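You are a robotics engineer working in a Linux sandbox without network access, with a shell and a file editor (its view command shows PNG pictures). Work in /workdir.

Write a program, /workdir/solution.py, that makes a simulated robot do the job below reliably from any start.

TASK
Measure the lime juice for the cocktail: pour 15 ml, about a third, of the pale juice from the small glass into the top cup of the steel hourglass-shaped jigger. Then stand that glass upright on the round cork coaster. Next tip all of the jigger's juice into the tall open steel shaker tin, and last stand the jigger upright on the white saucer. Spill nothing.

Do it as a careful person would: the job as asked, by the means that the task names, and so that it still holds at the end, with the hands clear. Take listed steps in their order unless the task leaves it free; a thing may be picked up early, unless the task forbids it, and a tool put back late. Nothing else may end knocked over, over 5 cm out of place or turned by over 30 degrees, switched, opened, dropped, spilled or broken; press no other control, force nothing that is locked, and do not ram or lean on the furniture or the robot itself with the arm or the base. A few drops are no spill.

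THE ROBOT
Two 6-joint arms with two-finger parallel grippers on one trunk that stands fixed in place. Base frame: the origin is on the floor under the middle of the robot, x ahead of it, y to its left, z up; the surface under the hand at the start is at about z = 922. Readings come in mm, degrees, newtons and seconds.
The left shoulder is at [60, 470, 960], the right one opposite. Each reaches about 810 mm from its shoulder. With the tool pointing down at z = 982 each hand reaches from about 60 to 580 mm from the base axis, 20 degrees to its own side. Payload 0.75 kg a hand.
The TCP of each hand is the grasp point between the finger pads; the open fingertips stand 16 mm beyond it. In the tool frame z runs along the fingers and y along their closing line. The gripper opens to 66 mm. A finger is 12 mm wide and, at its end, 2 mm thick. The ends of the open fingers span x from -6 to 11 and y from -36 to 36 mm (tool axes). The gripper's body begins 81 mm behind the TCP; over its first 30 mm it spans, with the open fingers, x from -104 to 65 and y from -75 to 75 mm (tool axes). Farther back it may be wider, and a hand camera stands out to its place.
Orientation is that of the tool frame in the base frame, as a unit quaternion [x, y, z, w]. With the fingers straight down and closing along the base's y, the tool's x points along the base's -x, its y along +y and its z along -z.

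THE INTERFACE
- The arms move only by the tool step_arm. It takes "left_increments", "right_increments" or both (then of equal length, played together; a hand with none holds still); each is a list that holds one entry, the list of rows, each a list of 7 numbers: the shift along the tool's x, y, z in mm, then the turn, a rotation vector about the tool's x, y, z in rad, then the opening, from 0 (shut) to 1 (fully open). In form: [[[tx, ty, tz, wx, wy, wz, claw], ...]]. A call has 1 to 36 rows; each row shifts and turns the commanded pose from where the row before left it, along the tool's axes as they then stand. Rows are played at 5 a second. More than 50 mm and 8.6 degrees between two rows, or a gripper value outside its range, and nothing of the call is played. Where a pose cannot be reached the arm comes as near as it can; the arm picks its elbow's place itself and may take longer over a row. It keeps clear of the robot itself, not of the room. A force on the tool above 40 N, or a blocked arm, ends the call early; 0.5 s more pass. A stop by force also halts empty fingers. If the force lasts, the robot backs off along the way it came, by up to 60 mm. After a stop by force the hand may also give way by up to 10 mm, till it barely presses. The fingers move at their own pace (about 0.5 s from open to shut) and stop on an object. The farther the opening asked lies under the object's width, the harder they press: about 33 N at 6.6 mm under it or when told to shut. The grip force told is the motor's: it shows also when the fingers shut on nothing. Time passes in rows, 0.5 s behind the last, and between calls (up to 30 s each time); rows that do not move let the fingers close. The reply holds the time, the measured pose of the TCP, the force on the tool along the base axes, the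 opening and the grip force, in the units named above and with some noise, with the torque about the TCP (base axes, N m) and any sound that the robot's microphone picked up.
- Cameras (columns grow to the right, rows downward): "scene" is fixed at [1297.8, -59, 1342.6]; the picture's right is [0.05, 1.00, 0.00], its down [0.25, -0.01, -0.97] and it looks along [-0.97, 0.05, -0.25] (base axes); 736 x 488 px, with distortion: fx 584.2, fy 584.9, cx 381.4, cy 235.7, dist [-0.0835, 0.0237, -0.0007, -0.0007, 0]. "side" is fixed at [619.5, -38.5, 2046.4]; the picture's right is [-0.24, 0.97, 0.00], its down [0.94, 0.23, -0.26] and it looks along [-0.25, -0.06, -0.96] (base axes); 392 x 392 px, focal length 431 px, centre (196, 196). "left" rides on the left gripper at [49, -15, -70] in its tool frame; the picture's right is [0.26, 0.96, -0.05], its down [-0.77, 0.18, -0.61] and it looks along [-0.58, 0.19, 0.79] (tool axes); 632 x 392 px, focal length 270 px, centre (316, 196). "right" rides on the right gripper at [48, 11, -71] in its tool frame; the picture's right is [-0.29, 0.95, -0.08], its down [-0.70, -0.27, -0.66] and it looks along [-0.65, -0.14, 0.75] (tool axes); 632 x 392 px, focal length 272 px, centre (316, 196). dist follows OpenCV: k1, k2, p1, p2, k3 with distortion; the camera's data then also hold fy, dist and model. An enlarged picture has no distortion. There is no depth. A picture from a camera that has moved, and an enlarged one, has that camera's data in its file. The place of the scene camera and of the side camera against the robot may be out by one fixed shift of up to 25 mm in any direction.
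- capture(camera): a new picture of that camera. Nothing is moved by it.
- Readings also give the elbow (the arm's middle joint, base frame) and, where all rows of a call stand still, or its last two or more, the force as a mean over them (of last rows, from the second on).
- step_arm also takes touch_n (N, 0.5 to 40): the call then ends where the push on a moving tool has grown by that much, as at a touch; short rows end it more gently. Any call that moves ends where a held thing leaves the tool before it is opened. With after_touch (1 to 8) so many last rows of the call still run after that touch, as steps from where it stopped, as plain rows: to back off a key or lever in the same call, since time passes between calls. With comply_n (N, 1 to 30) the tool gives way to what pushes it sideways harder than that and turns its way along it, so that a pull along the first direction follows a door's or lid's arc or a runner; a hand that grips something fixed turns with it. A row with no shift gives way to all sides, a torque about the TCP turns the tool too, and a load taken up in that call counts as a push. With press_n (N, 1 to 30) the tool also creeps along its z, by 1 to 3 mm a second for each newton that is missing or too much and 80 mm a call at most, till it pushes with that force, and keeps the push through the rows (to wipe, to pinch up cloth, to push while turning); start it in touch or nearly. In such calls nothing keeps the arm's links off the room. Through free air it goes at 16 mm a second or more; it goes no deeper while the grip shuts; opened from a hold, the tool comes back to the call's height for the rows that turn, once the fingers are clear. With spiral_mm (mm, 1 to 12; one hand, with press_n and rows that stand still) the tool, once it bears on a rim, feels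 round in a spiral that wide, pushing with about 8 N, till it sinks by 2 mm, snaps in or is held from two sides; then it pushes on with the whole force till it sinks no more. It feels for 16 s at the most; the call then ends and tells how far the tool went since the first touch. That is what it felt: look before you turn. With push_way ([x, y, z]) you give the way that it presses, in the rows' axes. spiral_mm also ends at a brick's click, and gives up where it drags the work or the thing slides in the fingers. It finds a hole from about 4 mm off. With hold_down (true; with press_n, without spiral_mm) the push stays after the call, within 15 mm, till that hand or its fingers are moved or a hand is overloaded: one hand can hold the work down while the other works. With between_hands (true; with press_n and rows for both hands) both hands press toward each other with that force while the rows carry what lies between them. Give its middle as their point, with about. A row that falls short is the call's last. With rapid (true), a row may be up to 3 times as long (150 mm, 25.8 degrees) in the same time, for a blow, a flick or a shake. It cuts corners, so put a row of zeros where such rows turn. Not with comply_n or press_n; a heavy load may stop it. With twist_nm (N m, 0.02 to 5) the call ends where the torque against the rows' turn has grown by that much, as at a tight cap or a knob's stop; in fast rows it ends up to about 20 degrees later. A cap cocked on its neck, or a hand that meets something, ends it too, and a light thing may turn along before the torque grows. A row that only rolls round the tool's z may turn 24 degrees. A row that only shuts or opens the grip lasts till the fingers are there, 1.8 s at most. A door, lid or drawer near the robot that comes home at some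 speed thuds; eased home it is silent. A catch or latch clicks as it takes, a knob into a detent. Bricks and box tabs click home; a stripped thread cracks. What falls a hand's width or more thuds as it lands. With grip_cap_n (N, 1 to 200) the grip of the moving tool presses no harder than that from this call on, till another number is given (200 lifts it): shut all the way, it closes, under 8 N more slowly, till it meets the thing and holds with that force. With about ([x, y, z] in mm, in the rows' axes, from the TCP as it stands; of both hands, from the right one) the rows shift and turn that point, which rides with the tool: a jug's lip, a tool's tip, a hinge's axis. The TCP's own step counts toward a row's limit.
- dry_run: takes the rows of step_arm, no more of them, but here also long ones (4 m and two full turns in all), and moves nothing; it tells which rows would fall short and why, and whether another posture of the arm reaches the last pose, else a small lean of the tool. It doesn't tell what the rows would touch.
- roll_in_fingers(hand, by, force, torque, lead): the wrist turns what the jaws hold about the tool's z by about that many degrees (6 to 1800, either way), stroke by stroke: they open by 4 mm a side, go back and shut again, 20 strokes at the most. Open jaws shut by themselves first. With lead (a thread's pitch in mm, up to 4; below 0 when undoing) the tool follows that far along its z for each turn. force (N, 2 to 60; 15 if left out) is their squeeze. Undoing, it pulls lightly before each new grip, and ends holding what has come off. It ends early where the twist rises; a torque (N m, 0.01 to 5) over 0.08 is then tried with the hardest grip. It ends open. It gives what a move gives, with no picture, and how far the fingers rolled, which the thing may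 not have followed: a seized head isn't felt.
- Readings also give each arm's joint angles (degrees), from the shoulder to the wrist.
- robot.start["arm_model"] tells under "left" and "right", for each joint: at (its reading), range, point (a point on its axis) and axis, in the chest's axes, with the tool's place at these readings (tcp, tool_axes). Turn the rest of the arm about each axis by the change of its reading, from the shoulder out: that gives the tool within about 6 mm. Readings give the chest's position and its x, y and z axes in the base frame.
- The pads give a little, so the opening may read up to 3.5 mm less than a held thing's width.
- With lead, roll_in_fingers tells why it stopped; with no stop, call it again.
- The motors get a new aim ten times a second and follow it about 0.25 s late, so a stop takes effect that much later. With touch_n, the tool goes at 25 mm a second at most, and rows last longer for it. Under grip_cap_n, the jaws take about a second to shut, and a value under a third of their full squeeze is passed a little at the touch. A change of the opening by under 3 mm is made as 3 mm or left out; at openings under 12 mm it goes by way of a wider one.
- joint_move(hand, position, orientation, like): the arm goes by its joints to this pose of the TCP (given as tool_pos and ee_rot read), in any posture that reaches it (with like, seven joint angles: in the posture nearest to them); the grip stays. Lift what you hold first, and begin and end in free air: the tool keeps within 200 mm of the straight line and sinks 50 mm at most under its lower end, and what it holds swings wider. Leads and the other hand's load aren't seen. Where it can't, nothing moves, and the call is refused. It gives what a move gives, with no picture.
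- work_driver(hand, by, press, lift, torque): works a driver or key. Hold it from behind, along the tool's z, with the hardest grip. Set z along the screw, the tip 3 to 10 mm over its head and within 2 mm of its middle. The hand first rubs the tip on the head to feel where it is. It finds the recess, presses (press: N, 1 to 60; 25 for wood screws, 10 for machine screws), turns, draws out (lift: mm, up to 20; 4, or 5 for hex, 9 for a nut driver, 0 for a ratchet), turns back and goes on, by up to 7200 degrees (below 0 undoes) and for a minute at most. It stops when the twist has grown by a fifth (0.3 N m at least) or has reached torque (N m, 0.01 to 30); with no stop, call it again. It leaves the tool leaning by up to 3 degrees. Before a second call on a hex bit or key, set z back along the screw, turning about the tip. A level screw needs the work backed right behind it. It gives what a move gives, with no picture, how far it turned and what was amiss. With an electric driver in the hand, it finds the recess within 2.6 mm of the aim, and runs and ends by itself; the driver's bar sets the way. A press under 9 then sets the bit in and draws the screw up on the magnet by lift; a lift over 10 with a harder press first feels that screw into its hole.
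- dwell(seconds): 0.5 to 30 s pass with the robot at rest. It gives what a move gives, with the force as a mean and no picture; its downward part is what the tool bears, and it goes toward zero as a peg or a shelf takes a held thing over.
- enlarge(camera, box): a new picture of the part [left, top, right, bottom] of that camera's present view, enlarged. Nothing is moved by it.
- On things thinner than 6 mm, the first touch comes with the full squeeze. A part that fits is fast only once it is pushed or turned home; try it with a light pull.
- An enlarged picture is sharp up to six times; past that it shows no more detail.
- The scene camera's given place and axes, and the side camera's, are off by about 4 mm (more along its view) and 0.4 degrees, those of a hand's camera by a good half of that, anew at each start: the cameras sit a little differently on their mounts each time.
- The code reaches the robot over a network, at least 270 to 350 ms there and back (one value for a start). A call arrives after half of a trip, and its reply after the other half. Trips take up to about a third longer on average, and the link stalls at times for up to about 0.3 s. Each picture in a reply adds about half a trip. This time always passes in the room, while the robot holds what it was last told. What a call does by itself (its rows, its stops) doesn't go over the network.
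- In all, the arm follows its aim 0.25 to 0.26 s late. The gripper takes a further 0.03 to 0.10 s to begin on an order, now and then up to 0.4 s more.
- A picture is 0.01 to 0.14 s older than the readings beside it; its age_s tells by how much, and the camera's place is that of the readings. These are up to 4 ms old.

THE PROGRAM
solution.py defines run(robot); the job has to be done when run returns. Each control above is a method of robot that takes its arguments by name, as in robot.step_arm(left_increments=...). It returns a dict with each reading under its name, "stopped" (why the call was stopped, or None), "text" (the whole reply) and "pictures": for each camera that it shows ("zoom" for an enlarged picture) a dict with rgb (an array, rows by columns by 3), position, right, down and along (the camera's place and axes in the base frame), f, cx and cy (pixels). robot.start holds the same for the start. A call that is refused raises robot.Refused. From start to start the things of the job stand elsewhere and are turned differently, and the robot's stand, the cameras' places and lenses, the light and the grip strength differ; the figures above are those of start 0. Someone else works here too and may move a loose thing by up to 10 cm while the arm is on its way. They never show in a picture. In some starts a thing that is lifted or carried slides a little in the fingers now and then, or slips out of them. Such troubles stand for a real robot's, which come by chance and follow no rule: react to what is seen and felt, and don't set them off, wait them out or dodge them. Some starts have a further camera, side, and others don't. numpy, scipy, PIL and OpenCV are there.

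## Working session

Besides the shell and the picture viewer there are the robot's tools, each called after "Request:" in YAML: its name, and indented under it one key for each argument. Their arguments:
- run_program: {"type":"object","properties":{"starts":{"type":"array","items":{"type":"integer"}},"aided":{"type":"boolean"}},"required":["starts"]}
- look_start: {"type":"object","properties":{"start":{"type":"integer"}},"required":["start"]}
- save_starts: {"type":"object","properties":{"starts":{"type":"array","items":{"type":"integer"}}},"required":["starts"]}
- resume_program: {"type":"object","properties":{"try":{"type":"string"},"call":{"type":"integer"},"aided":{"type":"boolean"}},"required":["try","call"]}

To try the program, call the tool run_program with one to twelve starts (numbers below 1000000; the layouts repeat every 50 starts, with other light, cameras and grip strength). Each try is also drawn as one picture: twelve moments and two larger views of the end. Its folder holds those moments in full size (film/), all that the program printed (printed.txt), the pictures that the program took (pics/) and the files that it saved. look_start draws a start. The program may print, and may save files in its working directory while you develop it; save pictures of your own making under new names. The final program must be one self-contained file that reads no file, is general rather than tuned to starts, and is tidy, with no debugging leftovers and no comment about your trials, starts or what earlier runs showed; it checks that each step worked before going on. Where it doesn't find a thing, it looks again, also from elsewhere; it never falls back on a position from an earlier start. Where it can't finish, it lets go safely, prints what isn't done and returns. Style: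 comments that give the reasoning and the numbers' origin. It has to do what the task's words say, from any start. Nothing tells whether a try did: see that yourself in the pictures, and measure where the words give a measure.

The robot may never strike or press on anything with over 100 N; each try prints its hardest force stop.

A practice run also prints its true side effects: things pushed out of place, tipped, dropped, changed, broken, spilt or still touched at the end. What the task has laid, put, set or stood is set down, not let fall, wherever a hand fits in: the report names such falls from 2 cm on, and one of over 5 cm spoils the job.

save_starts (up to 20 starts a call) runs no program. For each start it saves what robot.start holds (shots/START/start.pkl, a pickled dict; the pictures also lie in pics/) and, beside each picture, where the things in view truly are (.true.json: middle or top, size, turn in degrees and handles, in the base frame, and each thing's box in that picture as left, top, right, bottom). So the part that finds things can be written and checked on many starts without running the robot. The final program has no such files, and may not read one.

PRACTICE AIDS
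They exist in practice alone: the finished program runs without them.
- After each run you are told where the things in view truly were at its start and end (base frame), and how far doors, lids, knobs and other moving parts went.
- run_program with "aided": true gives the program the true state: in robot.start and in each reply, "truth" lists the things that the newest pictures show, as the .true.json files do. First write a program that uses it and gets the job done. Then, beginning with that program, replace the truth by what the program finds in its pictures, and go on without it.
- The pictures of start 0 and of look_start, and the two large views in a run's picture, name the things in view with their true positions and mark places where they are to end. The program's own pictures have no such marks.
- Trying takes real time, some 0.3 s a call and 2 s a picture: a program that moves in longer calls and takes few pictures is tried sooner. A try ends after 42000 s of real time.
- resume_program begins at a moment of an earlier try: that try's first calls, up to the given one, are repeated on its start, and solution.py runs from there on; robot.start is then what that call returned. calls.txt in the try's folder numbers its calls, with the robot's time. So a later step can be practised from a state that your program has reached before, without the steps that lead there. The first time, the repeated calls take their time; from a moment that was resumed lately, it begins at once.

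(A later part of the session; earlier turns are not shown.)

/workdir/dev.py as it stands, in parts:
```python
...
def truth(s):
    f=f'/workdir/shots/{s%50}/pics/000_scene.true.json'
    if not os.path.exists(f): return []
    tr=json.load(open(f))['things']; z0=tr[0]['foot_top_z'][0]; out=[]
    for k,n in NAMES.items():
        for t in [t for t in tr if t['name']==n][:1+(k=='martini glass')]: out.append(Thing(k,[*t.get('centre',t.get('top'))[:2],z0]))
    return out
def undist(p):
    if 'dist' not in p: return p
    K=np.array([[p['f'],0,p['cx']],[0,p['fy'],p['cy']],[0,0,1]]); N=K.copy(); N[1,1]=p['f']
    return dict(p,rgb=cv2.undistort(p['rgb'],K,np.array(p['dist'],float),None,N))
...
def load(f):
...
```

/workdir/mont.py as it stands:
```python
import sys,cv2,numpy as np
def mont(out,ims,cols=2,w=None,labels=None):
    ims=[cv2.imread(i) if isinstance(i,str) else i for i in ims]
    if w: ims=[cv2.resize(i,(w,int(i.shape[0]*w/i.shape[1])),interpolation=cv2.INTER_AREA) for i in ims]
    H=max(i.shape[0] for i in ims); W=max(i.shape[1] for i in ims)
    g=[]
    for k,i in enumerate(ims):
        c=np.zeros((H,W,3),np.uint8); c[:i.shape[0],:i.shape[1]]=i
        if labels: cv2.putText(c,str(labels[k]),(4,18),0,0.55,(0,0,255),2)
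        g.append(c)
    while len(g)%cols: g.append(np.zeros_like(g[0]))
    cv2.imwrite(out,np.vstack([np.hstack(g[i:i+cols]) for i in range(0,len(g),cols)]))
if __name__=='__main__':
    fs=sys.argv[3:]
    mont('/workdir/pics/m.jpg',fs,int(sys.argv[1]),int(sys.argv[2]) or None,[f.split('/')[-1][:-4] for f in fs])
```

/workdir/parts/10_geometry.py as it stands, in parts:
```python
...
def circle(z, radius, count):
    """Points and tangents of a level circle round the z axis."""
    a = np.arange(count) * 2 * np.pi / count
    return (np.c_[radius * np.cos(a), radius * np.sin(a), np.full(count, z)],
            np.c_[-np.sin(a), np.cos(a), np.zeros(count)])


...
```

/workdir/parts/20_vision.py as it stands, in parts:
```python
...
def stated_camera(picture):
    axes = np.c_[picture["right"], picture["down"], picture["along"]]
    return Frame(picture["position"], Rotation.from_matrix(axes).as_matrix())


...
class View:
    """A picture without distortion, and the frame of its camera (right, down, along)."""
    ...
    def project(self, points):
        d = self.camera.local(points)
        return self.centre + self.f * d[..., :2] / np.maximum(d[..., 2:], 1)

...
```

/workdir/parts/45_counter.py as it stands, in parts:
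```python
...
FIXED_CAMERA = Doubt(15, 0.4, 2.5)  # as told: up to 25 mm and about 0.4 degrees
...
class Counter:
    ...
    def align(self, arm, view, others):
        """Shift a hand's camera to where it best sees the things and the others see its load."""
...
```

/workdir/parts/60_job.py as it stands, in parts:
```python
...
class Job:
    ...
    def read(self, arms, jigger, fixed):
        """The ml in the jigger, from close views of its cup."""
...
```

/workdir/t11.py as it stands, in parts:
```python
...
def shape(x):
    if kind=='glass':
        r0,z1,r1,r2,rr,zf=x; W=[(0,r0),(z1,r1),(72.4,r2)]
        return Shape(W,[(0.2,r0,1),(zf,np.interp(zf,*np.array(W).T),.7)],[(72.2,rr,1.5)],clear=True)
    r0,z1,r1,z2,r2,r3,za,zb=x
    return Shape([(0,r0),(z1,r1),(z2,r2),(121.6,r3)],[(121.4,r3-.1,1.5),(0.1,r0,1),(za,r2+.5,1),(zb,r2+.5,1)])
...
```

Request:
run_program:
  starts: [1,3,18]
  aided: true

```text
start 1: the program ran to its end; ended at 277 s after 164 calls; force stops 0; side effects: egg dish was pushed out of place; lime glass is still touched; something was spilt; picture: runs/023_start1/film.png
truly, at the start (base frame, mm): lime juice glass middle [297.0, -160.0, 960.0], turned -1.0 degrees; jigger middle [389.0, -32.0, 985.0], turned -35.0 degrees; coaster top [337.0, 118.0, 929.0], turned -27.0 degrees; shaker tin middle [493.0, -209.0, 1007.0], turned 14.0 degrees; salt saucer top [589.0, -28.0, 930.0], turned 14.0 degrees; garnish board middle [352.0, 450.0, 947.0], turned 94.0 degrees; egg middle [402.0, 437.0, 959.0], turned -41.0 degrees; mezcal bottle middle [475.0, -376.0, 1099.0], turned -122.0 degrees; orange liqueur bottle middle [355.0, -313.0, 1033.0], turned 112.0 degrees; bottle pourer middle [475.0, -376.0, 1296.0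], turned -122.0 degrees; terracotta dish middle [473.0, 402.0, 959.0], turned 92.0 degrees; lime wheel middle [463.0, 564.0, 942.0], turned 117.0 degrees; lime middle [366.0, 674.0, 947.0], turned 120.0 degrees; cutting board middle [519.0, 472.0, 932.0], turned 93.0 degrees; martini glass middle [455.0, 238.0, 1006.0], turned 123.0 degrees; lime wheel middle [521.0, 566.0, 942.0], turned 92.0 degrees
truly, at the end (base frame, mm): lime juice glass middle [450.0, 443.0, 1017.0], turned 46.0 degrees; jigger middle [389.0, -32.0, 985.0], turned -35.0 degrees; coaster top [337.0, 118.0, 929.0], turned -27.0 degrees; shaker tin middle [493.0, -209.0, 1007.0], turned 14.0 degrees; salt saucer top [589.0, -28.0, 930.0], turned 14.0 degrees; terracotta dish middle [460.0, 444.0, 959.0], turned 126.0 degrees; egg middle [397.0, 436.0, 959.0], turned -41.0 degrees; cutting board middle [519.0, 472.0, 932.0], turned 93.0 degrees; garnish board middle [347.0, 450.0, 947.0], turned 93.0 degrees; lime wheel middle [463.0, 564.0, 942.0], turned 117.0 degrees; lime wheel middle [521.0, 566.0, 942.0], turned 92.0 degrees; lime half middle [586.0, 569.0, 954.0], turned 132.0 degrees; martini glass middle [455.0, 238.0, 1006.0], turned 123.0 degrees; martini glass middle [601.0, 294.0, 1006.0], turned -132.0 degrees; lime half middle [643.0, 511.0, 954.0], turned 92.0 degrees; bottle pourer middle [475.0, -376.0, 1296.0], turned -122.0 degrees
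Trying again: the coaster is not to be seen.
Trying again: the coaster is not to be seen.
Trying again: the coaster is not to be seen.
Trying again: the coaster is not to be seen.
Trying again: the coaster is not to be seen.
Giving up: the glass has not come to rest at the right height.
Not done: stand the glass on the coaster; tip the jigger into the tin; stand the jigger on the saucer.

start 3: the program ran to its end; ended at 283 s after 157 calls; force stops 0; side effects: jigger is still touched; picture: runs/023_start3/film.png
truly, at the start (base frame, mm): lime juice glass middle [424.0, -60.0, 961.0], turned -9.0 degrees; jigger middle [523.0, 49.0, 986.0], turned -18.0 degrees; coaster top [439.0, 176.0, 931.0], turned 81.0 degrees; shaker tin middle [616.0, -202.0, 1008.0], turned -134.0 degrees; salt saucer top [654.0, 25.0, 932.0], turned 75.0 degrees; garnish board middle [395.0, 466.0, 949.0], turned 98.0 degrees; egg middle [446.0, 456.0, 961.0], turned -37.0 degrees; terracotta dish middle [519.0, 427.0, 961.0], turned 96.0 degrees; bottle cap middle [407.0, 295.0, 937.0], turned 73.0 degrees; lime wheel middle [498.0, 588.0, 943.0], turned 121.0 degrees; orange liqueur bottle middle [492.0, -274.0, 1034.0], turned 149.0 degrees; lime middle [425.0, 699.0, 949.0], turned 125.0 degrees; mezcal bottle middle [597.0, -358.0, 1100.0], turned 177.0 degrees; bottle pourer middle [597.0, -358.0, 1298.0], turned 177.0 degrees; cutting board middle [560.0, 500.0, 933.0], turned 97.0 degrees; martini glass middle [548.0, 277.0, 1008.0], turned 90.0 degrees
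truly, at the end (base frame, mm): lime juice glass middle [437.0, 174.0, 967.0], turned 16.0 degrees; jigger middle [563.0, -114.0, 1155.0], turned -17.0 degrees; coaster top [439.0, 175.0, 931.0], turned 81.0 degrees; shaker tin middle [616.0, -202.0, 1008.0], turned -134.0 degrees; salt saucer top [654.0, 25.0, 932.0], turned 75.0 degrees; orange liqueur bottle middle [492.0, -274.0, 1034.0], turned 149.0 degrees; bottle pourer middle [597.0, -358.0, 1298.0], turned 177.0 degrees; mezcal bottle middle [597.0, -358.0, 1100.0], turned 177.0 degrees; saucer middle [654.0, 25.0, 935.0], turned 75.0 degrees; shaker cap middle [659.0, 171.0, 1011.0], turned 123.0 degrees; garnish board middle [395.0, 466.0, 949.0], turned 98.0 degrees; egg middle [446.0, 456.0, 961.0], turned -37.0 degrees; shaker strainer top middle [659.0, 169.0, 963.0], turned 125.0 degrees; coaster middle [439.0, 175.0, 928.0], turned 81.0 degrees; bottle cap middle [407.0, 295.0, 937.0], turned 73.0 degrees; terracotta dish middle [519.0, 427.0, 961.0], turned 96.0 degrees
Trying again: the right hand has no room to set the jigger down.
Trying again: the right hand has no room to set the jigger down.
Trying again: the right hand has no room to set the jigger down.
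Trying again: the right hand has no room to set the jigger down.
Trying again: the right hand has no room to set the jigger down.
Giving up: the right hand has no room to set the jigger down.
Not done: stand the jigger on the saucer.

start 18: the program ran to its end; ended at 191 s after 97 calls; force stops 0; side effects: lime glass is still touched; picture: runs/023_start18/film.png
truly, at the start (base frame, mm): lime juice glass middle [362.0, -86.0, 964.0], turned 3.0 degrees; jigger middle [470.0, -101.0, 989.0], turned -23.0 degrees; coaster top [391.0, 124.0, 934.0], turned -140.0 degrees; shaker tin middle [617.0, -135.0, 1011.0], turned -120.0 degrees; salt saucer top [588.0, -2.0, 934.0], turned 87.0 degrees; garnish board middle [366.0, 459.0, 951.0], turned 94.0 degrees; egg middle [416.0, 446.0, 964.0], turned -48.0 degrees; martini glass middle [459.0, 302.0, 1011.0], turned 61.0 degrees; terracotta dish middle [486.0, 410.0, 964.0], turned 92.0 degrees; lime wheel middle [479.0, 572.0, 946.0], turned 117.0 degrees; lime middle [394.0, 675.0, 952.0], turned 122.0 degrees; mezcal bottle middle [525.0, -288.0, 1103.0], turned -155.0 degrees; ice cube middle [435.0, -714.0, 1017.0], turned 150.0 degrees; bottle pourer middle [525.0, -288.0, 1301.0], turned -155.0 degrees; cutting board middle [533.0, 479.0, 936.0], turned 93.0 degrees; ice cube middle [478.0, -700.0, 1017.0], turned 73.0 degrees
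truly, at the end (base frame, mm): lime juice glass middle [416.0, -66.0, 1099.0], turned 89.0 degrees; jigger middle [470.0, -101.0, 989.0], turned -23.0 degrees; coaster top [391.0, 124.0, 934.0], turned -140.0 degrees; shaker tin middle [617.0, -135.0, 1011.0], turned -120.0 degrees; salt saucer top [588.0, -2.0, 934.0], turned 87.0 degrees; orange liqueur bottle middle [386.0, -199.0, 1037.0], turned 113.0 degrees; saucer middle [588.0, -2.0, 938.0], turned 87.0 degrees; mezcal bottle middle [525.0, -288.0, 1103.0], turned -155.0 degrees; coaster middle [391.0, 124.0, 931.0], turned -140.0 degrees; shaker cap middle [611.0, 133.0, 1014.0], turned 80.0 degrees; bottle pourer middle [525.0, -288.0, 1301.0], turned -155.0 degrees; shaker strainer top middle [610.0, 132.0, 966.0], turned 82.0 degrees; garnish board middle [366.0, 459.0, 951.0], turned 94.0 degrees; egg middle [416.0, 446.0, 964.0], turned -48.0 degrees; bottle cap middle [388.0, 223.0, 940.0], turned 148.0 degrees; martini glass middle [459.0, 302.0, 1011.0], turned 61.0 degrees
Trying again: the right hand has no room to set the glass down.
Trying again: the right hand has no room to set the glass down.
Trying again: the right hand has no room to set the glass down.
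Trying again: the right hand has no room to set the glass down.
Trying again: the right hand has no room to set the glass down.
Giving up: the right hand has no room to set the glass down.
Not done: stand the glass on the coaster; tip the jigger into the tin; stand the jigger on the saucer.
```

```bash
cd /workdir && for d in runs/023*; do echo == $d; grep -E "leg|pour |dose|POURED|FINAL|TROUBLE|STOP|step|SLID|MOVED|glass level|lowered|width" $d/log.txt | cut -c1-170; cat $d/printed.txt | tail -3; done
```

```text
== runs/023_start1
[41] glass level 29.40 ml 53.81 peak 201.23 size 101.17
[41]   track coaster 0.18 found 90.34 [-12.   9.   0.] MOVED
[49] leg glass 2.32 (0, 1) left Hold(pitch=50, height=45, width=57) take 0.39 pour 1.85 put 0.08 [473.8 434.2 925.1]
[51] glass level 30.60 ml 56.92 peak 134.41 size 101.17
[51] width 56.70 57.66
[51]   load -3 [ 4. -0. -2.] 33.92 SLID
[52] pour 2.54 [-150.   50.   30.   30.]
[53]   load 0 [ 2. -0.  6.] 60.63 SLID
[57] dose 56.92 from 50.55 brim 59.68
[57]   jigger step 0.03 112.00 seen from [92.4]
[57] POURED None at 64.93 64.88 4.60
[58]   jigger step 0.02 110.60 seen from [92.4]
[58]   jigger step 0.00 83.00 seen from []
[58] POURED None 7.10
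[58]   jigger step 0.02 94.60 seen from [92.4]
[58] POURED None at 65.93 65.74 4.60
[58]   jigger step 0.03 94.80 seen from [92.4]
[58]   jigger step 0.00 83.00 seen from []
[58] POURED None 7.10
[58]   jigger step 0.11 96.20 seen from [92.4]
[58] POURED None at 66.93 67.20 4.60
[59]   jigger step 0.10 97.20 seen from [92.4]
[59]   jigger step 0.00 83.00 seen from []
[59] POURED None 6.90
[59]   jigger step 0.10 99.00 seen from [92.4]
[59] POURED None at 67.93 68.04 4.60
[59]   jigger step 0.10 99.20 seen from [92.4]
[59]   jigger step 0.00 83.00 seen from []
[59] POURED None 7.20
[59]   jigger step 0.11 99.20 seen from [92.4]
[59]   jigger step 0.00 83.00 seen from []
[59] FINAL None
[60]   load -6 [ 8. -0.  2.] 49.77 SLID
[61] TROUBLE the coaster is not to be seen
[61]   load 9 [-4.  0.  6.] 45.64 SLID
[62] TROUBLE the coaster is not to be seen
[63]   load 9 [12.  0.  6.] 47.97 SLID
[63] TROUBLE the coaster is not to be seen
[64]   load 9 [14. -0.  4.] 65.01 SLID
[65] TROUBLE the coaster is not to be seen
[65]   load 9 [14. -0.  8.] 82.67 SLID
[66] TROUBLE the coaster is not to be seen
[66]   load -3 [-10.  -0.   8.] 68.28 SLID
[67]   load 3 [2. 0. 6.] 94.84 SLID
[68] lowered [  3.5   3.2 -28.8] 0.58
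[68] TROUBLE the glass has not come to rest at the right height
Trying again: the coaster is not to be seen.
Giving up: the glass has not come to rest at the right height.
Not done: stand the glass on the coaster; tip the jigger into the tin; stand the jigger on the saucer.
== runs/023_start18
[42] glass level 30.80 ml 58.03 peak 151.93 size 101.51
[48] leg glass 3.92 (0, 1) right Hold(pitch=50, height=45, width=57) take 0.48 pour 3.06 put 0.39 [378.7 122.9 934.7]
[52] glass level 31.00 ml 58.55 peak 132.45 size 101.51
[52] width 58.40 57.86
[54] pour 3.75 [-30.  40.  30.  27.]
[56]   load -6 [-2. -0. -2.] 16.22 SLID
[59]   load -6 [-2.  0. -2.] 20.23 SLID
[61] dose 58.55 from 47.99 brim 59.30
[61]   jigger step 0.15 110.20 seen from [100.6]
[61] POURED 17.94 at 64.45 64.52 5.10
[61]   jigger step 0.17 112.40 seen from [100.6]
[61]   jigger step 0.15 112.40 seen from [102.]
[61] POURED 20.28 7.70
[62]   jigger step 0.25 113.80 seen from [100.6]
[62]   jigger step 0.24 114.00 seen from [102.]
[62] FINAL 21.77
[62] TROUBLE the right hand has no room to set the glass down
[62] TROUBLE the right hand has no room to set the glass down
[62] TROUBLE the right hand has no room to set the glass down
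[62] TROUBLE the right hand has no room to set the glass down
[62] TROUBLE the right hand has no room to set the glass down
[62] TROUBLE the right hand has no room to set the glass down
Trying again: the right hand has no room to set the glass down.
Giving up: the right hand has no room to set the glass down.
Not done: stand the glass on the coaster; tip the jigger into the tin; stand the jigger on the saucer.
== runs/023_start3
[41] glass level 31.40 ml 59.97 peak 214.60 size 101.73
[46] leg glass 3.18 (0, 1) left Hold(pitch=50, height=45, width=57) take 0.08 pour 3.06 put 0.04 [439.2 170.  929.7]
[48] glass level 31.20 ml 59.45 peak 158.28 size 101.73
[48] width 57.70 57.99
[49] pour 2.95 [ 40. -70.  30.  30.]
[52] dose 59.45 from 49.79 brim 59.11
[53]   jigger step 0.02 103.40 seen from [101.2]
[53] POURED None at 64.21 64.76 5.10
[53]   jigger step 0.03 103.00 seen from [101.2]
[53]   jigger step 0.03 108.60 seen from [106.4]
[53] POURED None 7.90
[53]   jigger step 0.17 104.40 seen from [101.2]
[53] POURED 12.38 at 65.21 65.69 5.10
[53]   jigger step 0.18 106.40 seen from [101.2]
[53]   jigger step 0.19 108.20 seen from [106.4]
[53] POURED 15.47 7.90
[54]   jigger step 0.19 110.20 seen from [101.2]
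[54]   jigger step 0.20 110.40 seen from [106.4]
[54] FINAL 17.75
[56] lowered [ 1.4 -1.4  0.8] 1.23
[57] glass level 23.60 ml 39.81 peak 74.58 size 101.73
[61] leg jigger 7.85 (0, 1) right Hold(pitch=16, height=74, width=17) take 0.20 pour 4.92 put 2.72 [654.7  18.7 929.7]
[63] width 17.00 16.98
[63]   load -6 [ 0.  0. -2.] 26.85 SLID
[64] pour 4.59 [-60.  70.  26.  72.]
[67] TROUBLE the right hand has no room to set the jigger down
[67] TROUBLE the right hand has no room to set the jigger down
[67] TROUBLE the right hand has no room to set the jigger down
[67] TROUBLE the right hand has no room to set the jigger down
[67] TROUBLE the right hand has no room to set the jigger down
[67] TROUBLE the right hand has no room to set the jigger down
Trying again: the right hand has no room to set the jigger down.
Giving up: the right hand has no room to set the jigger down.
Not done: stand the jigger on the saucer.
```

```bash
cd /workdir && head -22 runs/023_start1/log.txt | cut -c1-200; ls runs/023_start1 | head -80 | tr '\n' ' '; python3 mont.py 3 640 runs/023_start1/v*_survey.jpg
```

```text
[8] guess 922.00 0 ['sau', 'mar', 'mar', 'tin', 'sha', 'gla', 'coa'] [1762.6 1400.  1013.9 1067.9  732.6]
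[40] layout (np.int64(5), np.float64(8053.478758810504))
[41] glass level 29.40 ml 53.81 peak 201.23 size 101.17
[41]   errors [ 0.  -0.1 -0.2  0.3 -0.9  1.7  4.6  6.7  1.1] last misfit [-0. -0. -0.  0. -0.  0.]
[41]   errors [ 0.   0.6 -0.2 -0.1 -1.7  1.4  0.3 11.1  1.5] last misfit [-0.   0.   0.   0.1 -0.   0. ]
[41]   errors [ 0.2  0.7 -0.1 -0.3 -1.8  1.5 -1.2 11.   3.5] last misfit [ 0.   0.  -0.   0.  -0.1  0. ]
[41] saucer [596.5 -22.1 919.1] 1.01 0.71
[41] tin [ 498.  -204.7  919.1] 1.00 0.62
[41] martini glass [462.3 246.3 919.1] 1.00 0.54
[41] martini glass [609.6 301.3 919.1] 1.00 0.54
[41] mezcal bottle [ 478.4 -373.   919.1] 1.02 0.59
[41] shaker lid [566.1 136.1 919.1] 1.00 0.44
[41] glass [ 300.3 -154.8  919.1] 1.01 0.51
[41] liqueur bottle [ 358.2 -308.2  919.1] 1.01 0.57
[41] bottle cap [353.4 226.9 919.1] 0.97 0.58
[41] coaster [485.6 424.9 919.1] 0.99 0.40
[41] jigger [394.5 -25.8 919.1] 0.99 0.38
[41]   track coaster 0.18 found 90.34 [-12.   9.   0.] MOVED
[41]    v011_look mine-true gla [-2.2 -0.7  0.3] sau [ 2.2  0.  -0.3] coa [131.4 310.3   0.7]
[49] leg glass 2.32 (0, 1) left Hold(pitch=50, height=45, width=57) take 0.39 pour 1.85 put 0.08 [473.8 434.2 925.1]
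[49] route left 80 1.35
[50]   errors [-0.1  1.3 -1.2  0.1 -1.5  1.4 -2.9 12.6  1. ] last misfit [ 0.   0.   0.   0.1 -0.1  0.1]
calls.txt ck_glass.pkl film film.png log.txt moves.txt pics printed.txt solution.py v001_raw.jpg v001_raw.pkl v002_raw.jpg v002_raw.pkl v003_raw.jpg v003_raw.pkl v004_raw.jpg v004_raw.pkl v005_raw.jpg v005_raw.pkl v006_survey.jpg v006_survey.pkl v007_survey.jpg v007_survey.pkl v008_survey.jpg v008_survey.pkl v009_survey.jpg v009_survey.pkl v010_survey.jpg v010_survey.pkl v011_look.jpg v011_look.pkl v012_look.jpg v012_look.pkl v013_look.jpg v013_look.pkl v014_look.jpg v014_look.pkl v015_look.jpg v015_look.pkl v016_look.jpg v016_look.pkl v017_look.jpg v017_look.pkl v018_look.jpg v018_look.pkl v019_look.jpg v019_look.pkl v020_look.jpg v020_look.pkl v021_look.jpg v021_look.pkl v022_look.jpg v022_look.pkl v023_look.jpg v023_look.pkl v024_look.jpg v024_look.pkl v025_look.jpg v025_look.pkl v026_look.jpg v026_look.pkl v027_look.jpg v027_look.pkl v028_look.jpg v028_look.pkl v029_look.jpg v029_look.pkl v030_look.jpg v030_look.pkl v031_look.jpg v031_look.pkl v032_look.jpg v032_look.pkl v033_look.jpg v033_look.pkl v034_flow.jpg v034_flow.pkl v035_read.jpg v035_read.pkl v036_read.jpg 
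```

View /workdir/pics/m.jpg

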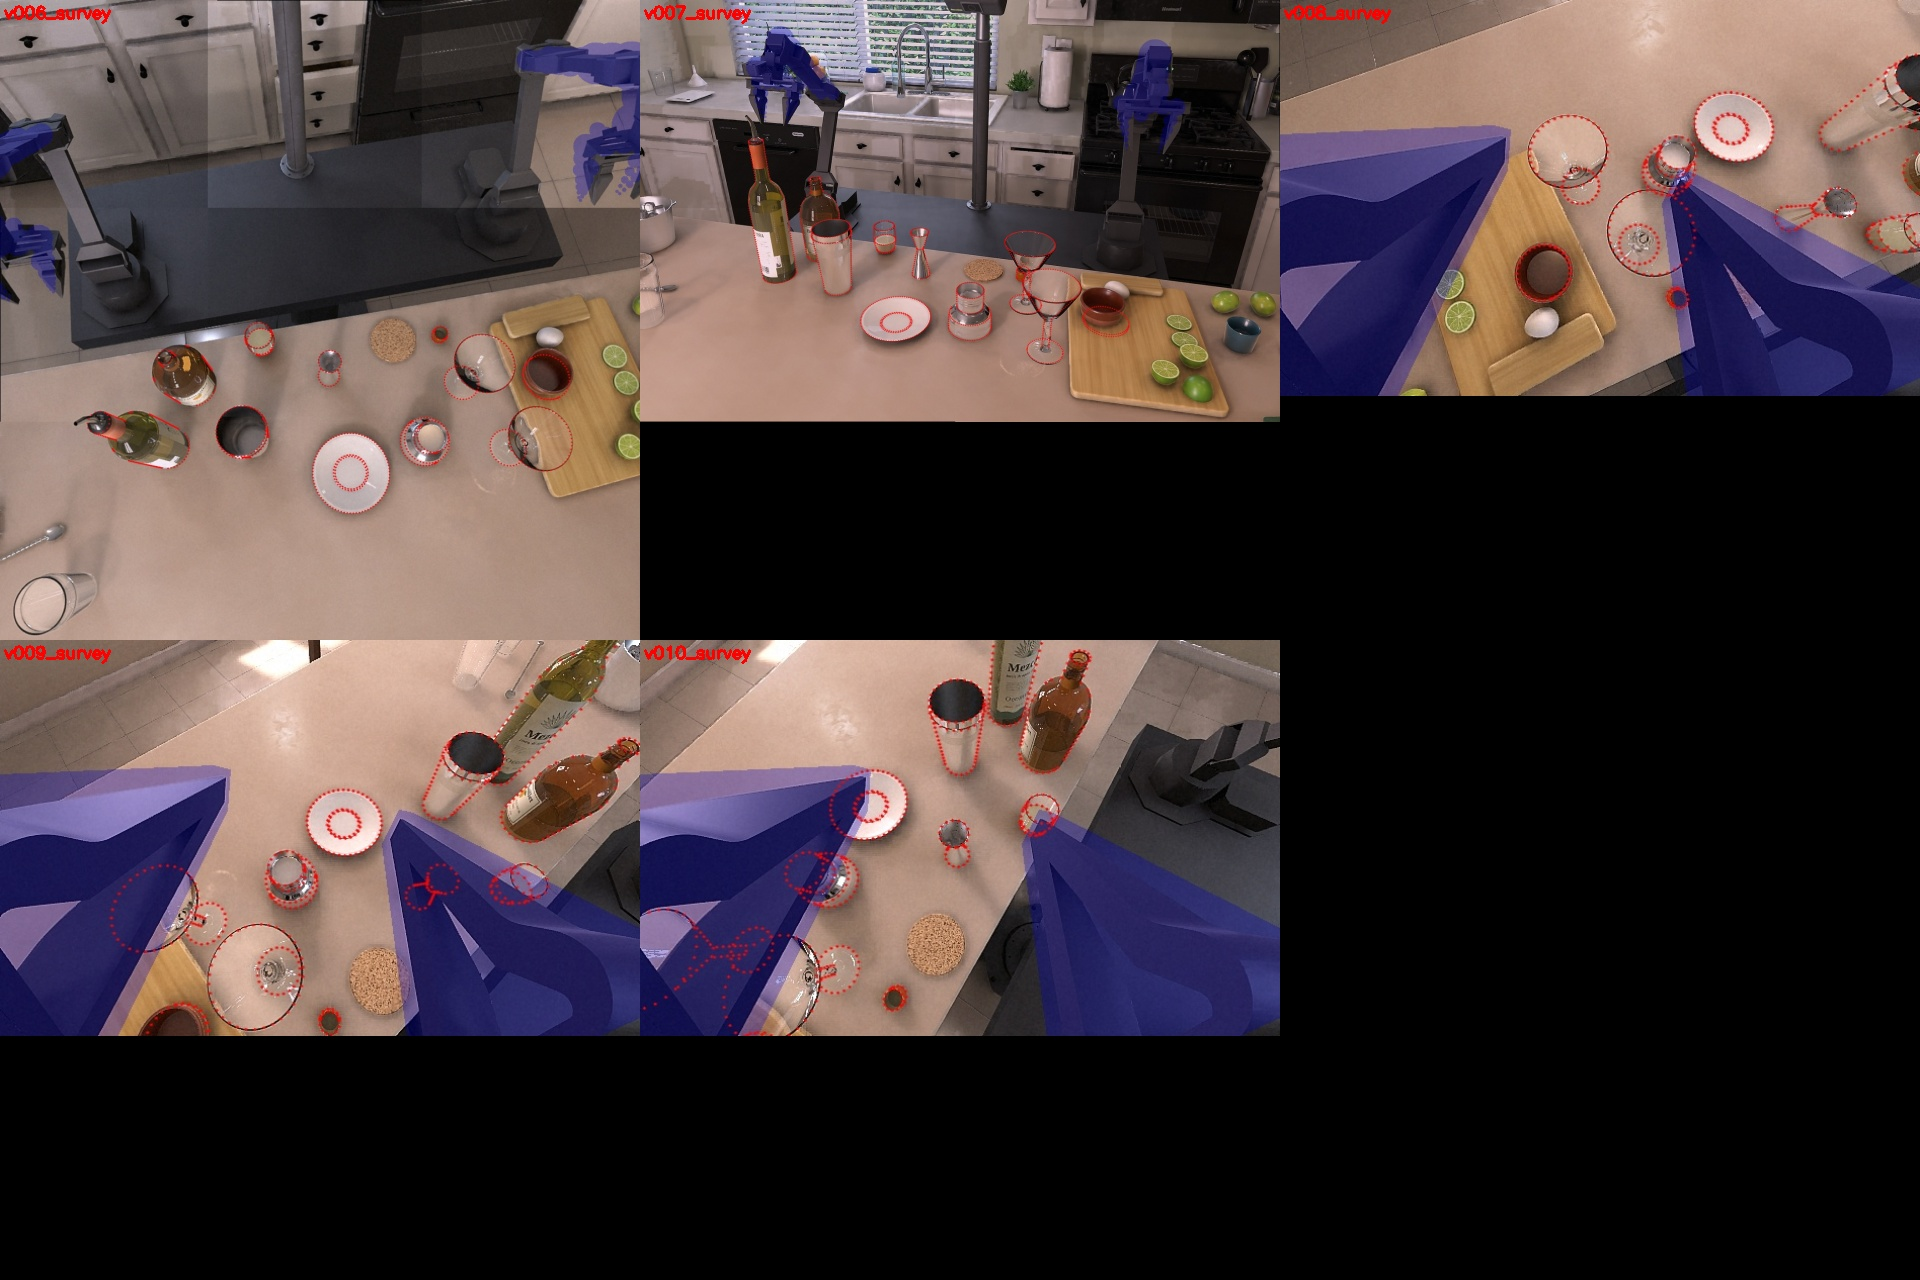

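```bash
cd /workdir && cat > t13.py <<'EOF'
from dev import *
ims=[]
for s in range(40):
    T=truth(s)
    if not T: continue
    st=pickle.load(open(f'shots/{s}/start.pkl','rb')); c=[t for t in T if t.kind=='coaster'][0]
    out=[]
    for n in ('scene','side'):
        if n not in st['pictures']: continue
        p=undist(st['pictures'][n]); v=View(p,stated_camera(p)); FIXED_CAMERA.align(v,T)
        col=lambda r: np.median(np.log(v.read(v.rgb,v.project(c(circle(6,r,60)[0]))[None])[0]+10.),0)
        d=col(33)-col(62); out+= [f'{n} L{d.mean():+.2f} RB{d[0]-d[2]:+.2f} GB{d[1]-d[2]:+.2f}']
        u=v.project(c.p).astype(int); im=cv2.getRectSubPix(v.rgb,(100,60),tuple(map(float,u)))
        if n=='scene': ims.append(cv2.resize(im[...,::-1],None,fx=2,fy=2))
    print(s,*out)
mont('pics/m.jpg',ims,8)
EOF
python3 t13.py
```

```text
1 scene L-0.07 RB+0.32 GB+0.18 side L-0.09 RB+0.30 GB+0.16
2 scene L-0.18 RB+0.24 GB+0.12 side L-0.21 RB+0.32 GB+0.16
3 scene L-0.30 RB+0.38 GB+0.24 side L-0.35 RB+0.37 GB+0.22
4 scene L-0.17 RB+0.32 GB+0.19 side L-0.18 RB+0.28 GB+0.16
5 scene L+0.07 RB+0.52 GB+0.35 side L-0.36 RB+0.51 GB+0.38
7 scene L-0.22 RB+0.42 GB+0.32 side L-0.26 RB+0.36 GB+0.29
9 scene L-0.13 RB+0.48 GB+0.29 side L-0.20 RB+0.53 GB+0.34
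10 scene L-0.16 RB+0.45 GB+0.27 side L-0.18 RB+0.38 GB+0.20
11 scene L-0.31 RB+0.44 GB+0.28 side L-0.32 RB+0.51 GB+0.32
12 scene L-0.19 RB+0.27 GB+0.16 side L-0.31 RB+0.38 GB+0.18
13 scene L-0.41 RB+0.40 GB+0.28 side L-0.41 RB+0.50 GB+0.38
14 scene L-0.20 RB+0.39 GB+0.21 side L-0.22 RB+0.41 GB+0.23
15 scene L-0.25 RB+0.47 GB+0.32 side L-0.24 RB+0.42 GB+0.26
16 scene L-0.32 RB+0.37 GB+0.16 side L-0.38 RB+0.39 GB+0.16
18 scene L-0.32 RB+0.42 GB+0.22 side L-0.29 RB+0.35 GB+0.16
19 scene L-0.39 RB+0.47 GB+0.25 side L-0.39 RB+0.44 GB+0.25
20 scene L-0.26 RB+0.44 GB+0.28 side L-0.31 RB+0.49 GB+0.34
21 scene L-0.32 RB+0.47 GB+0.30 side L-0.34 RB+0.41 GB+0.26
22 scene L-0.26 RB+0.46 GB+0.25 side L-0.24 RB+0.45 GB+0.23
23 scene L-0.37 RB+0.51 GB+0.30 side L-0.38 RB+0.47 GB+0.30
24 scene L-0.27 RB+0.46 GB+0.27 side L-0.25 RB+0.46 GB+0.24
25 scene L-0.28 RB+0.52 GB+0.34 side L-0.35 RB+0.43 GB+0.24
26 scene L-0.39 RB+0.53 GB+0.39 side L-0.42 RB+0.56 GB+0.39
27 scene L-0.12 RB+0.37 GB+0.23 side L-0.19 RB+0.34 GB+0.19
28 scene L-0.10 RB+0.48 GB+0.37 side L-0.18 RB+0.51 GB+0.37
29 scene L-0.16 RB+0.43 GB+0.34 side L-0.22 RB+0.47 GB+0.35
30 scene L-0.28 RB+0.45 GB+0.27 side L-0.23 RB+0.53 GB+0.39
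31 scene L-0.37 RB+0.47 GB+0.27 side L-0.35 RB+0.37 GB+0.21
32 scene L-0.28 RB+0.38 GB+0.23 side L-0.29 RB+0.41 GB+0.24
33 scene L-0.29 RB+0.36 GB+0.23 side L-0.31 RB+0.35 GB+0.21
34 scene L-0.36 RB+0.34 GB+0.22 side L-0.40 RB+0.38 GB+0.25
35 scene L-0.27 RB+0.40 GB+0.27 side L-0.26 RB+0.45 GB+0.28
36 scene L-0.33 RB+0.33 GB+0.25 side L-0.39 RB+0.35 GB+0.27
37 scene L-0.35 RB+0.44 GB+0.29 side L-0.37 RB+0.49 GB+0.34
38 scene L-0.37 RB+0.44 GB+0.26 side L-0.36 RB+0.41 GB+0.22
```

View /workdir/pics/m.jpg

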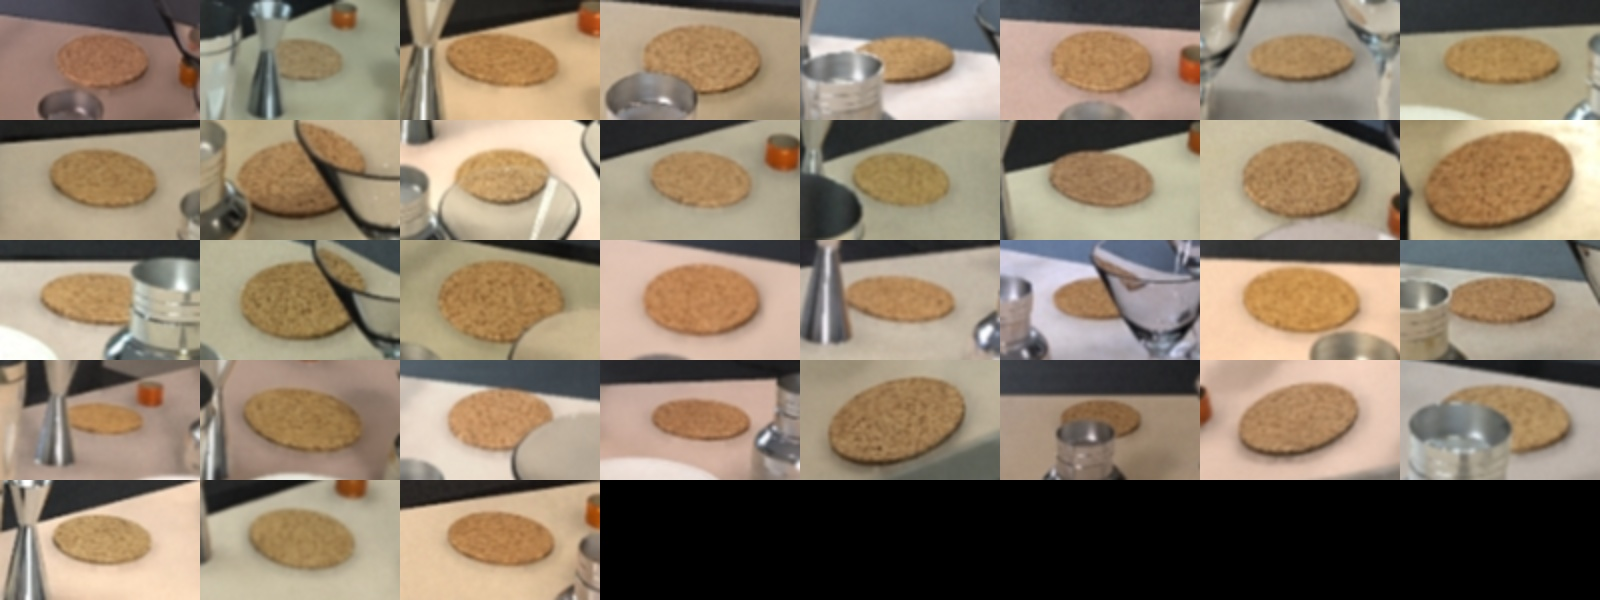

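```bash
cd /workdir && for s in 1 18 3; do echo == $s; sed -n '/width/,/dose/p' runs/023_start$s/log.txt | grep -E "load|grip|mine|look |poised" | head -36 | cut -c1-150; done; cat shots/1/pics/000_scene.true.json | head -c 700
```

```text
== 1
[50] look left glass tool [-3.5 -2.4 -1.9] [-0.  -0.4 -0.4] shares [0.5 0.4 0.5]
[50]    v013_look mine-true gla [-1.4 -1.6  0.3] sau [ 2.3  0.  -0.3] coa [131.6 311.5   0.7]
[50] look left glass tool [-0.4 -1.5  1.2] [0.1 0.1 0.2] shares [0.5 0.4 0.5]
[50]    v016_look mine-true gla [-1.9 -2.2  0.3] sau [ 1.9  0.  -0.3] coa [131.3 313.2   0.7]
[51]   load -3 [ 4. -0. -2.] 33.92 SLID
[52] look left glass tool [ 3.4 -0.5  1.5] [ 0.4 -0.5 -0.3] shares [0.4 0.3 0.4]
[52]   grip [ 4.1 -0.8 46.4] [  0.6 -50.3] tilt 0.33 [0.4 0.3 0.4]
[52]    v019_look mine-true gla [0.  0.  2.9] coa [129.5 313.1   0.7]
[53]   load 0 [ 2. -0.  6.] 60.63 SLID
[54] look left jigger tool [-2.1  4.  -0.4] [-0.8 -0.1 -0. ] shares [0.3 0.2 0.5 0.4]
[54]   grip [ 3.9 -0.9 52.3] [  0.3 -49.2] tilt 0.48 [0.2 0.3 0.4 0.4]
[54] look right jigger tool [ 5.6  3.7 -5.1] [ 0.2  0.4 -1.9] shares [0.3 0.2 0.5 0.4]
[54]    v022_look mine-true jig [-1.9 -0.3 -0.9] tin [-2.3 -1.6  0. ] coa [129.7 313.5   0.7]
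[54]   load 0 [-2.  0.  2.] 0.20 
[56] look left jigger tool [-1.7 -2.1  3.8] [ 0.4 -0.7  0.1] shares [0.3 0.2 0.3 0.3]
[56]   grip [ 3.8 -0.5 52.7] [  0.4 -49.1] tilt 52.21 [0.4 0.3 0.5 0.4]
[56] look right jigger tool [0.6 1.  1.6] [-0.3 -0.   0.1] shares [0.3 0.2 0.3 0.3]
[56]    v026_look mine-true tin [-1.1 -2.   0. ] sau [ 2.5  0.1 -0.3] coa [130.9 313.1   0.7]
[56] poised off [-1.5 -2.3  0.4]
[56]   load 0 [-2.  0.  2.] 0.81 
[57] look left jigger tool [0.4 0.4 0.4] [ 0.1  0.1 -0. ] shares [0.4 0.2 0.3 0.3]
[57]   grip [ 3.8 -0.4 52.7] [  0.3 -49.1] tilt 50.55 [0.3 0.2 0.5 0.4]
[57] look right jigger tool [0.4 0.1 0.2] [-0.  0.  0.] shares [0.4 0.2 0.3 0.3]
[57]    v030_look mine-true tin [-1.2 -2.1  0.3] sau [ 2.4  0.1 -0. ] coa [130.8 313.1   1. ]
[57] poised off [0.8 1.3 0.2]
== 18
[50] look right glass tool [-12.6  -5.6   3.2] [-0.2  1.6  1.3] shares [0.5 0.4 0.5]
[50]    v013_look mine-true coa [-1.4  1.6 -0.2]
[51] look right glass tool [-1.7  1.4 -1.3] [-0.2  0.3  0.5] shares [0.5 0.4 0.4]
[51]    v016_look mine-true coa [-1.   1.9 -0.2]
[52] look right glass tool [ 1.3 -0.9 -1.4] [ 0.  -0.1 -0.2] shares [0.5 0.4 0.4]
[52]    v019_look mine-true coa [-0.7  2.3 -0.2]
[53]   load 0 [ 0. -0. -2.] 7.77 
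[53] look right glass tool [ 0.5 -0.6 -0.9] [ 0.2 -0.2  0.2] shares [0.4 0.3 0.4]
[53]   grip [ 0.3 -0.2 44. ] [ -0.3 -49.9] tilt 0.69 [0.4 0.3 0.4]
[53]    v022_look mine-true sau [ 1.2  1.4 -0.2] coa [-0.3  3.  -0.2]
[54]   load 0 [0. 0. 0.] -0.00 
[56] look right jigger tool [-0.7 -2.   1.7] [-0.8 -0.6 -0. ] shares [0.5 0.3 0.5 0.3]
[56]   grip [-0.1 -0.3 44. ] [ -0.3 -50. ] tilt 1.31 [0.3 0.5 0.4 0.5]
[56] look left jigger tool [-0.4 -2.1 -1.4] [ 0.4 -0.4 -0.3] shares [0.5 0.3 0.5 0.3]
[56]    v025_look mine-true gla [-0.6  0.5  2.2] tin [ 0.5 -1.8  0.2] coa [-0.6  1.8 -0.2]
[56]   load -6 [-2. -0. -2.] 16.22 SLID
[57] look right jigger tool [-1.5 -1.9  0.3] [ 0.1  0.2 -1. ] shares [0.4 0.4 0.2 0.3]
[57]   grip [ 0.3  1.2 42.1] [ -0.  -54.2] tilt 47.95 [0.3 0.4 0.5 0.4]
[57] look left jigger tool [ 0.2 -0.4  0.6] [ 0.1  0.1 -0. ] shares [0.4 0.4 0.2 0.3]
[57]    v029_look mine-true gla [-1.2 -2.3  1.1] coa [-0.6  2.2 -0.2]
[57] poised off [-0.3 -4.7  1.4]
[58]   load 0 [0. 0. 0.] 0.00 
[59] look right jigger tool [3.1 0.8 1.4] [-0.2  0.2  0.9] shares [0.4 0.4 0.4 0.3]
[59]   grip [-0.6  0.3 44. ] [  0.6 -49.7] tilt 52.20 [0.3 0.5 0.2 0.4]
[59] look left jigger tool [-0.   0.1  0.2] [ 0. -0.  0.] shares [0.4 0.4 0.4 0.3]
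[59]    v033_look mine-true coa [-1.1  2.3 -0.2]
[59] poised off [2.8 2.7 0.2]
[59]   load -6 [-2.  0. -2.] 20.23 SLID
[61] look right jigger tool [-3.6 -1.2 -1.5] [ 0.1 -0.2 -0.8] shares [0.4 0.4 0.2 0.3]
[61]   grip [ 0.1  1.1 42.2] [  0.4 -54.1] tilt 47.99 [0.3 0.4 0.5 0.4]
[61] look left jigger tool [-0.2 -0.2 -0.3] [-0.  -0.1  0. ] shares [0.4 0.4 0.2 0.3]
[61]    v037_look mine-true gla [-1.5 -2.3  0.4] coa [-0.6  2.2 -0.2]
[61] poised off [-3.6 -2.8 -0.5]
== 3
[47] look left glass tool [4.  1.6 0.8] [-0.5  0.7  0.2] shares [0.7 0.5 0.5]
[47]    v013_look mine-true
[47] look left glass tool [-0.9 -0.1  0.8] [ 0.1 -0.1 -0. ] shares [0.7 0.5 0.4]
[47]    v016_look mine-true gla [ 1.  -2.   0.8] tin [-0.1 -2.   0.2]
[48]   load 0 [0. 0. 0.] -0.00 
[49] look left glass tool [2.4 1.1 1.2] [ 0.1  0.2 -0.3] shares [0.7 0.5 0.4]
[49]   grip [ 1.2 -0.6 44.2] [ -0.2 -50. ] tilt 0.25 [0.6 0.5 0.4]
[49]    v019_look mine-true gla [ 3.5 -1.4  1.7] tin [-0.9 -2.3  0.2]
[50]   load 0 [0. 0. 0.] 0.00 
[51] look left jigger tool [-1.1 -0.2 -0.9] [-0.1  0.1  0.6] shares [0.5 0.5 0.6 0.4]
[51]   grip [ 1.3 -0.7 44.2] [ -0.3 -50.2] tilt 0.19 [0.7 0.5 0.5 0.4]
[51] look right jigger tool [  5.6 -13.5  -2.7] [-0.3  0.2  4.5] shares [0.5 0.5 0.6 0.4]
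[51]    v022_look mine-true gla [ 2.  -1.6  2. ]
[51]   load 0 [0. 0. 0.] 0.00 
[52] look left jigger tool [-0.   1.9 -0.1] [-0.2 -0.1  0.6] shares [0.3 0.4 0.6 0.4]
[52]   grip [ 1.2 -1.  44.2] [ -0.4 -49.2] tilt 49.79 [0.6 0.6 0.4 0.3]
[52] look right jigger tool [-1.8 -0.2  2.5] [-0.4 -0.2 -0. ] shares [0.3 0.4 0.6 0.4]
[52]    v026_look mine-true gla [ 2.4 -0.   1.2]
[52] poised off [ 0.5  1.8 -1.3]
[62] look right jigger tool [-7.4  1.8 -1.5] [-0.6  0.2  0.7] shares [0.4 0.5 0.4]
[62]    v054_look mine-true gla [-0.5  2.2  0.8] tin [ 0.2 -1.9  0.2]
[63] look right jigger tool [ 0.3  1.1 -1.1] [-0.2 -0.3 -0.2] shares [0.3 0.5 0.4]
[63]    v057_look mine-true gla [0.  1.7 0.8] tin [ 0.2 -2.1  0.2]
[63]   load -6 [ 0.  0. -2.] 26.85 SLID
[64] look right jigger tool [1.7 1.1 0. ] [ 0.4  0.  -0.4] shares [0.4 0.3 0.5]
[64]   grip [ 1.7  0.3 73.5] [  0.6 -21.3] tilt 5.25 [0.4 0.3 0.5]
[64]    v060_look mine-true jig [ 2.9  0.4 -0. ] tin [ 0.  -2.3  0.2]
[65]   load 0 [0. 0. 0.] -0.00 
[65] look right tin tool [-2.5 -2.3 -0.9] [-0.7  0.5  1.9] shares [0.6 0.6 0.9]
[65]   grip [ 2.7  0.1 74.1] [  0.4 -20.1] tilt 2.18 [0.3 0.4 0.5]
[65]    v063_look mine-true gla [0.  2.  0.8] tin [ 0.  -2.   0.2]
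[65]   load 0 [-2. -0.  0.] 1.43 
[66] look right tin tool [0.7 0.2 0. ] [ 0.1 -0.1 -0.2] shares [0.8 0.6 0.8]
[66]   grip [ 3.8  0.8 74.6] [ -0.2 -18.5] tilt 19.39 [0.4 0.5 0.4]
[66]    v066_look mine-true gla [0.  2.  0.8] tin [ 0.1 -2.   0.2]
[66] poised off [ 0.2 -0.5 -0.8]
{"time_s": 0.0, "things": [{"name": "lime juice glass", "centre": [297.0, -160.0, 960.0], "size": [59.0, 58.0, 72.0], "yaw": -1.0, "tilt": 0, "foot_top_z": [924.0, 996.0], "box": [267, 257, 294, 295]}, {"name": "jigger", "centre": [389.0, -32.0, 985.0], "size": [46.0, 46.0, 122.0], "yaw": -35.0, "tilt": 0, "foot_top_z": [924.0, 1045.0], "box": [311, 265, 334, 325]}, {"name": "coaster", "top": [337.0, 118.0, 929.0], "size": [78.0, 78.0], "yaw": -27.0}, {"name": "shaker tin", "centre": [493.0, -209.0, 1007.0], "size": [87.0, 87.0, 166.0], "yaw": 14.0, "tilt": 0, "foot_top_z": [924.0, 1090.0], "box": [194, 254, 242, 345]}, {"name": "salt saucer", "top": [589.0, -28.0, 930.0], "size": [70.0, 70.
```

```bash
cd /workdir && python3 mont.py 3 0 runs/023_start18/v0{27,31,35}_look.jpg runs/023_start1/v0{21,24,32}_look.jpg; python3 -c "
import cv2;i=cv2.imread('pics/m.jpg');print(i.shape);cv2.imwrite('pics/m.jpg',cv2.resize(i,None,fx=1950/i.shape[1],fy=1950/i.shape[1],interpolation=3))"
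```

```text
(784, 1896, 3)
```

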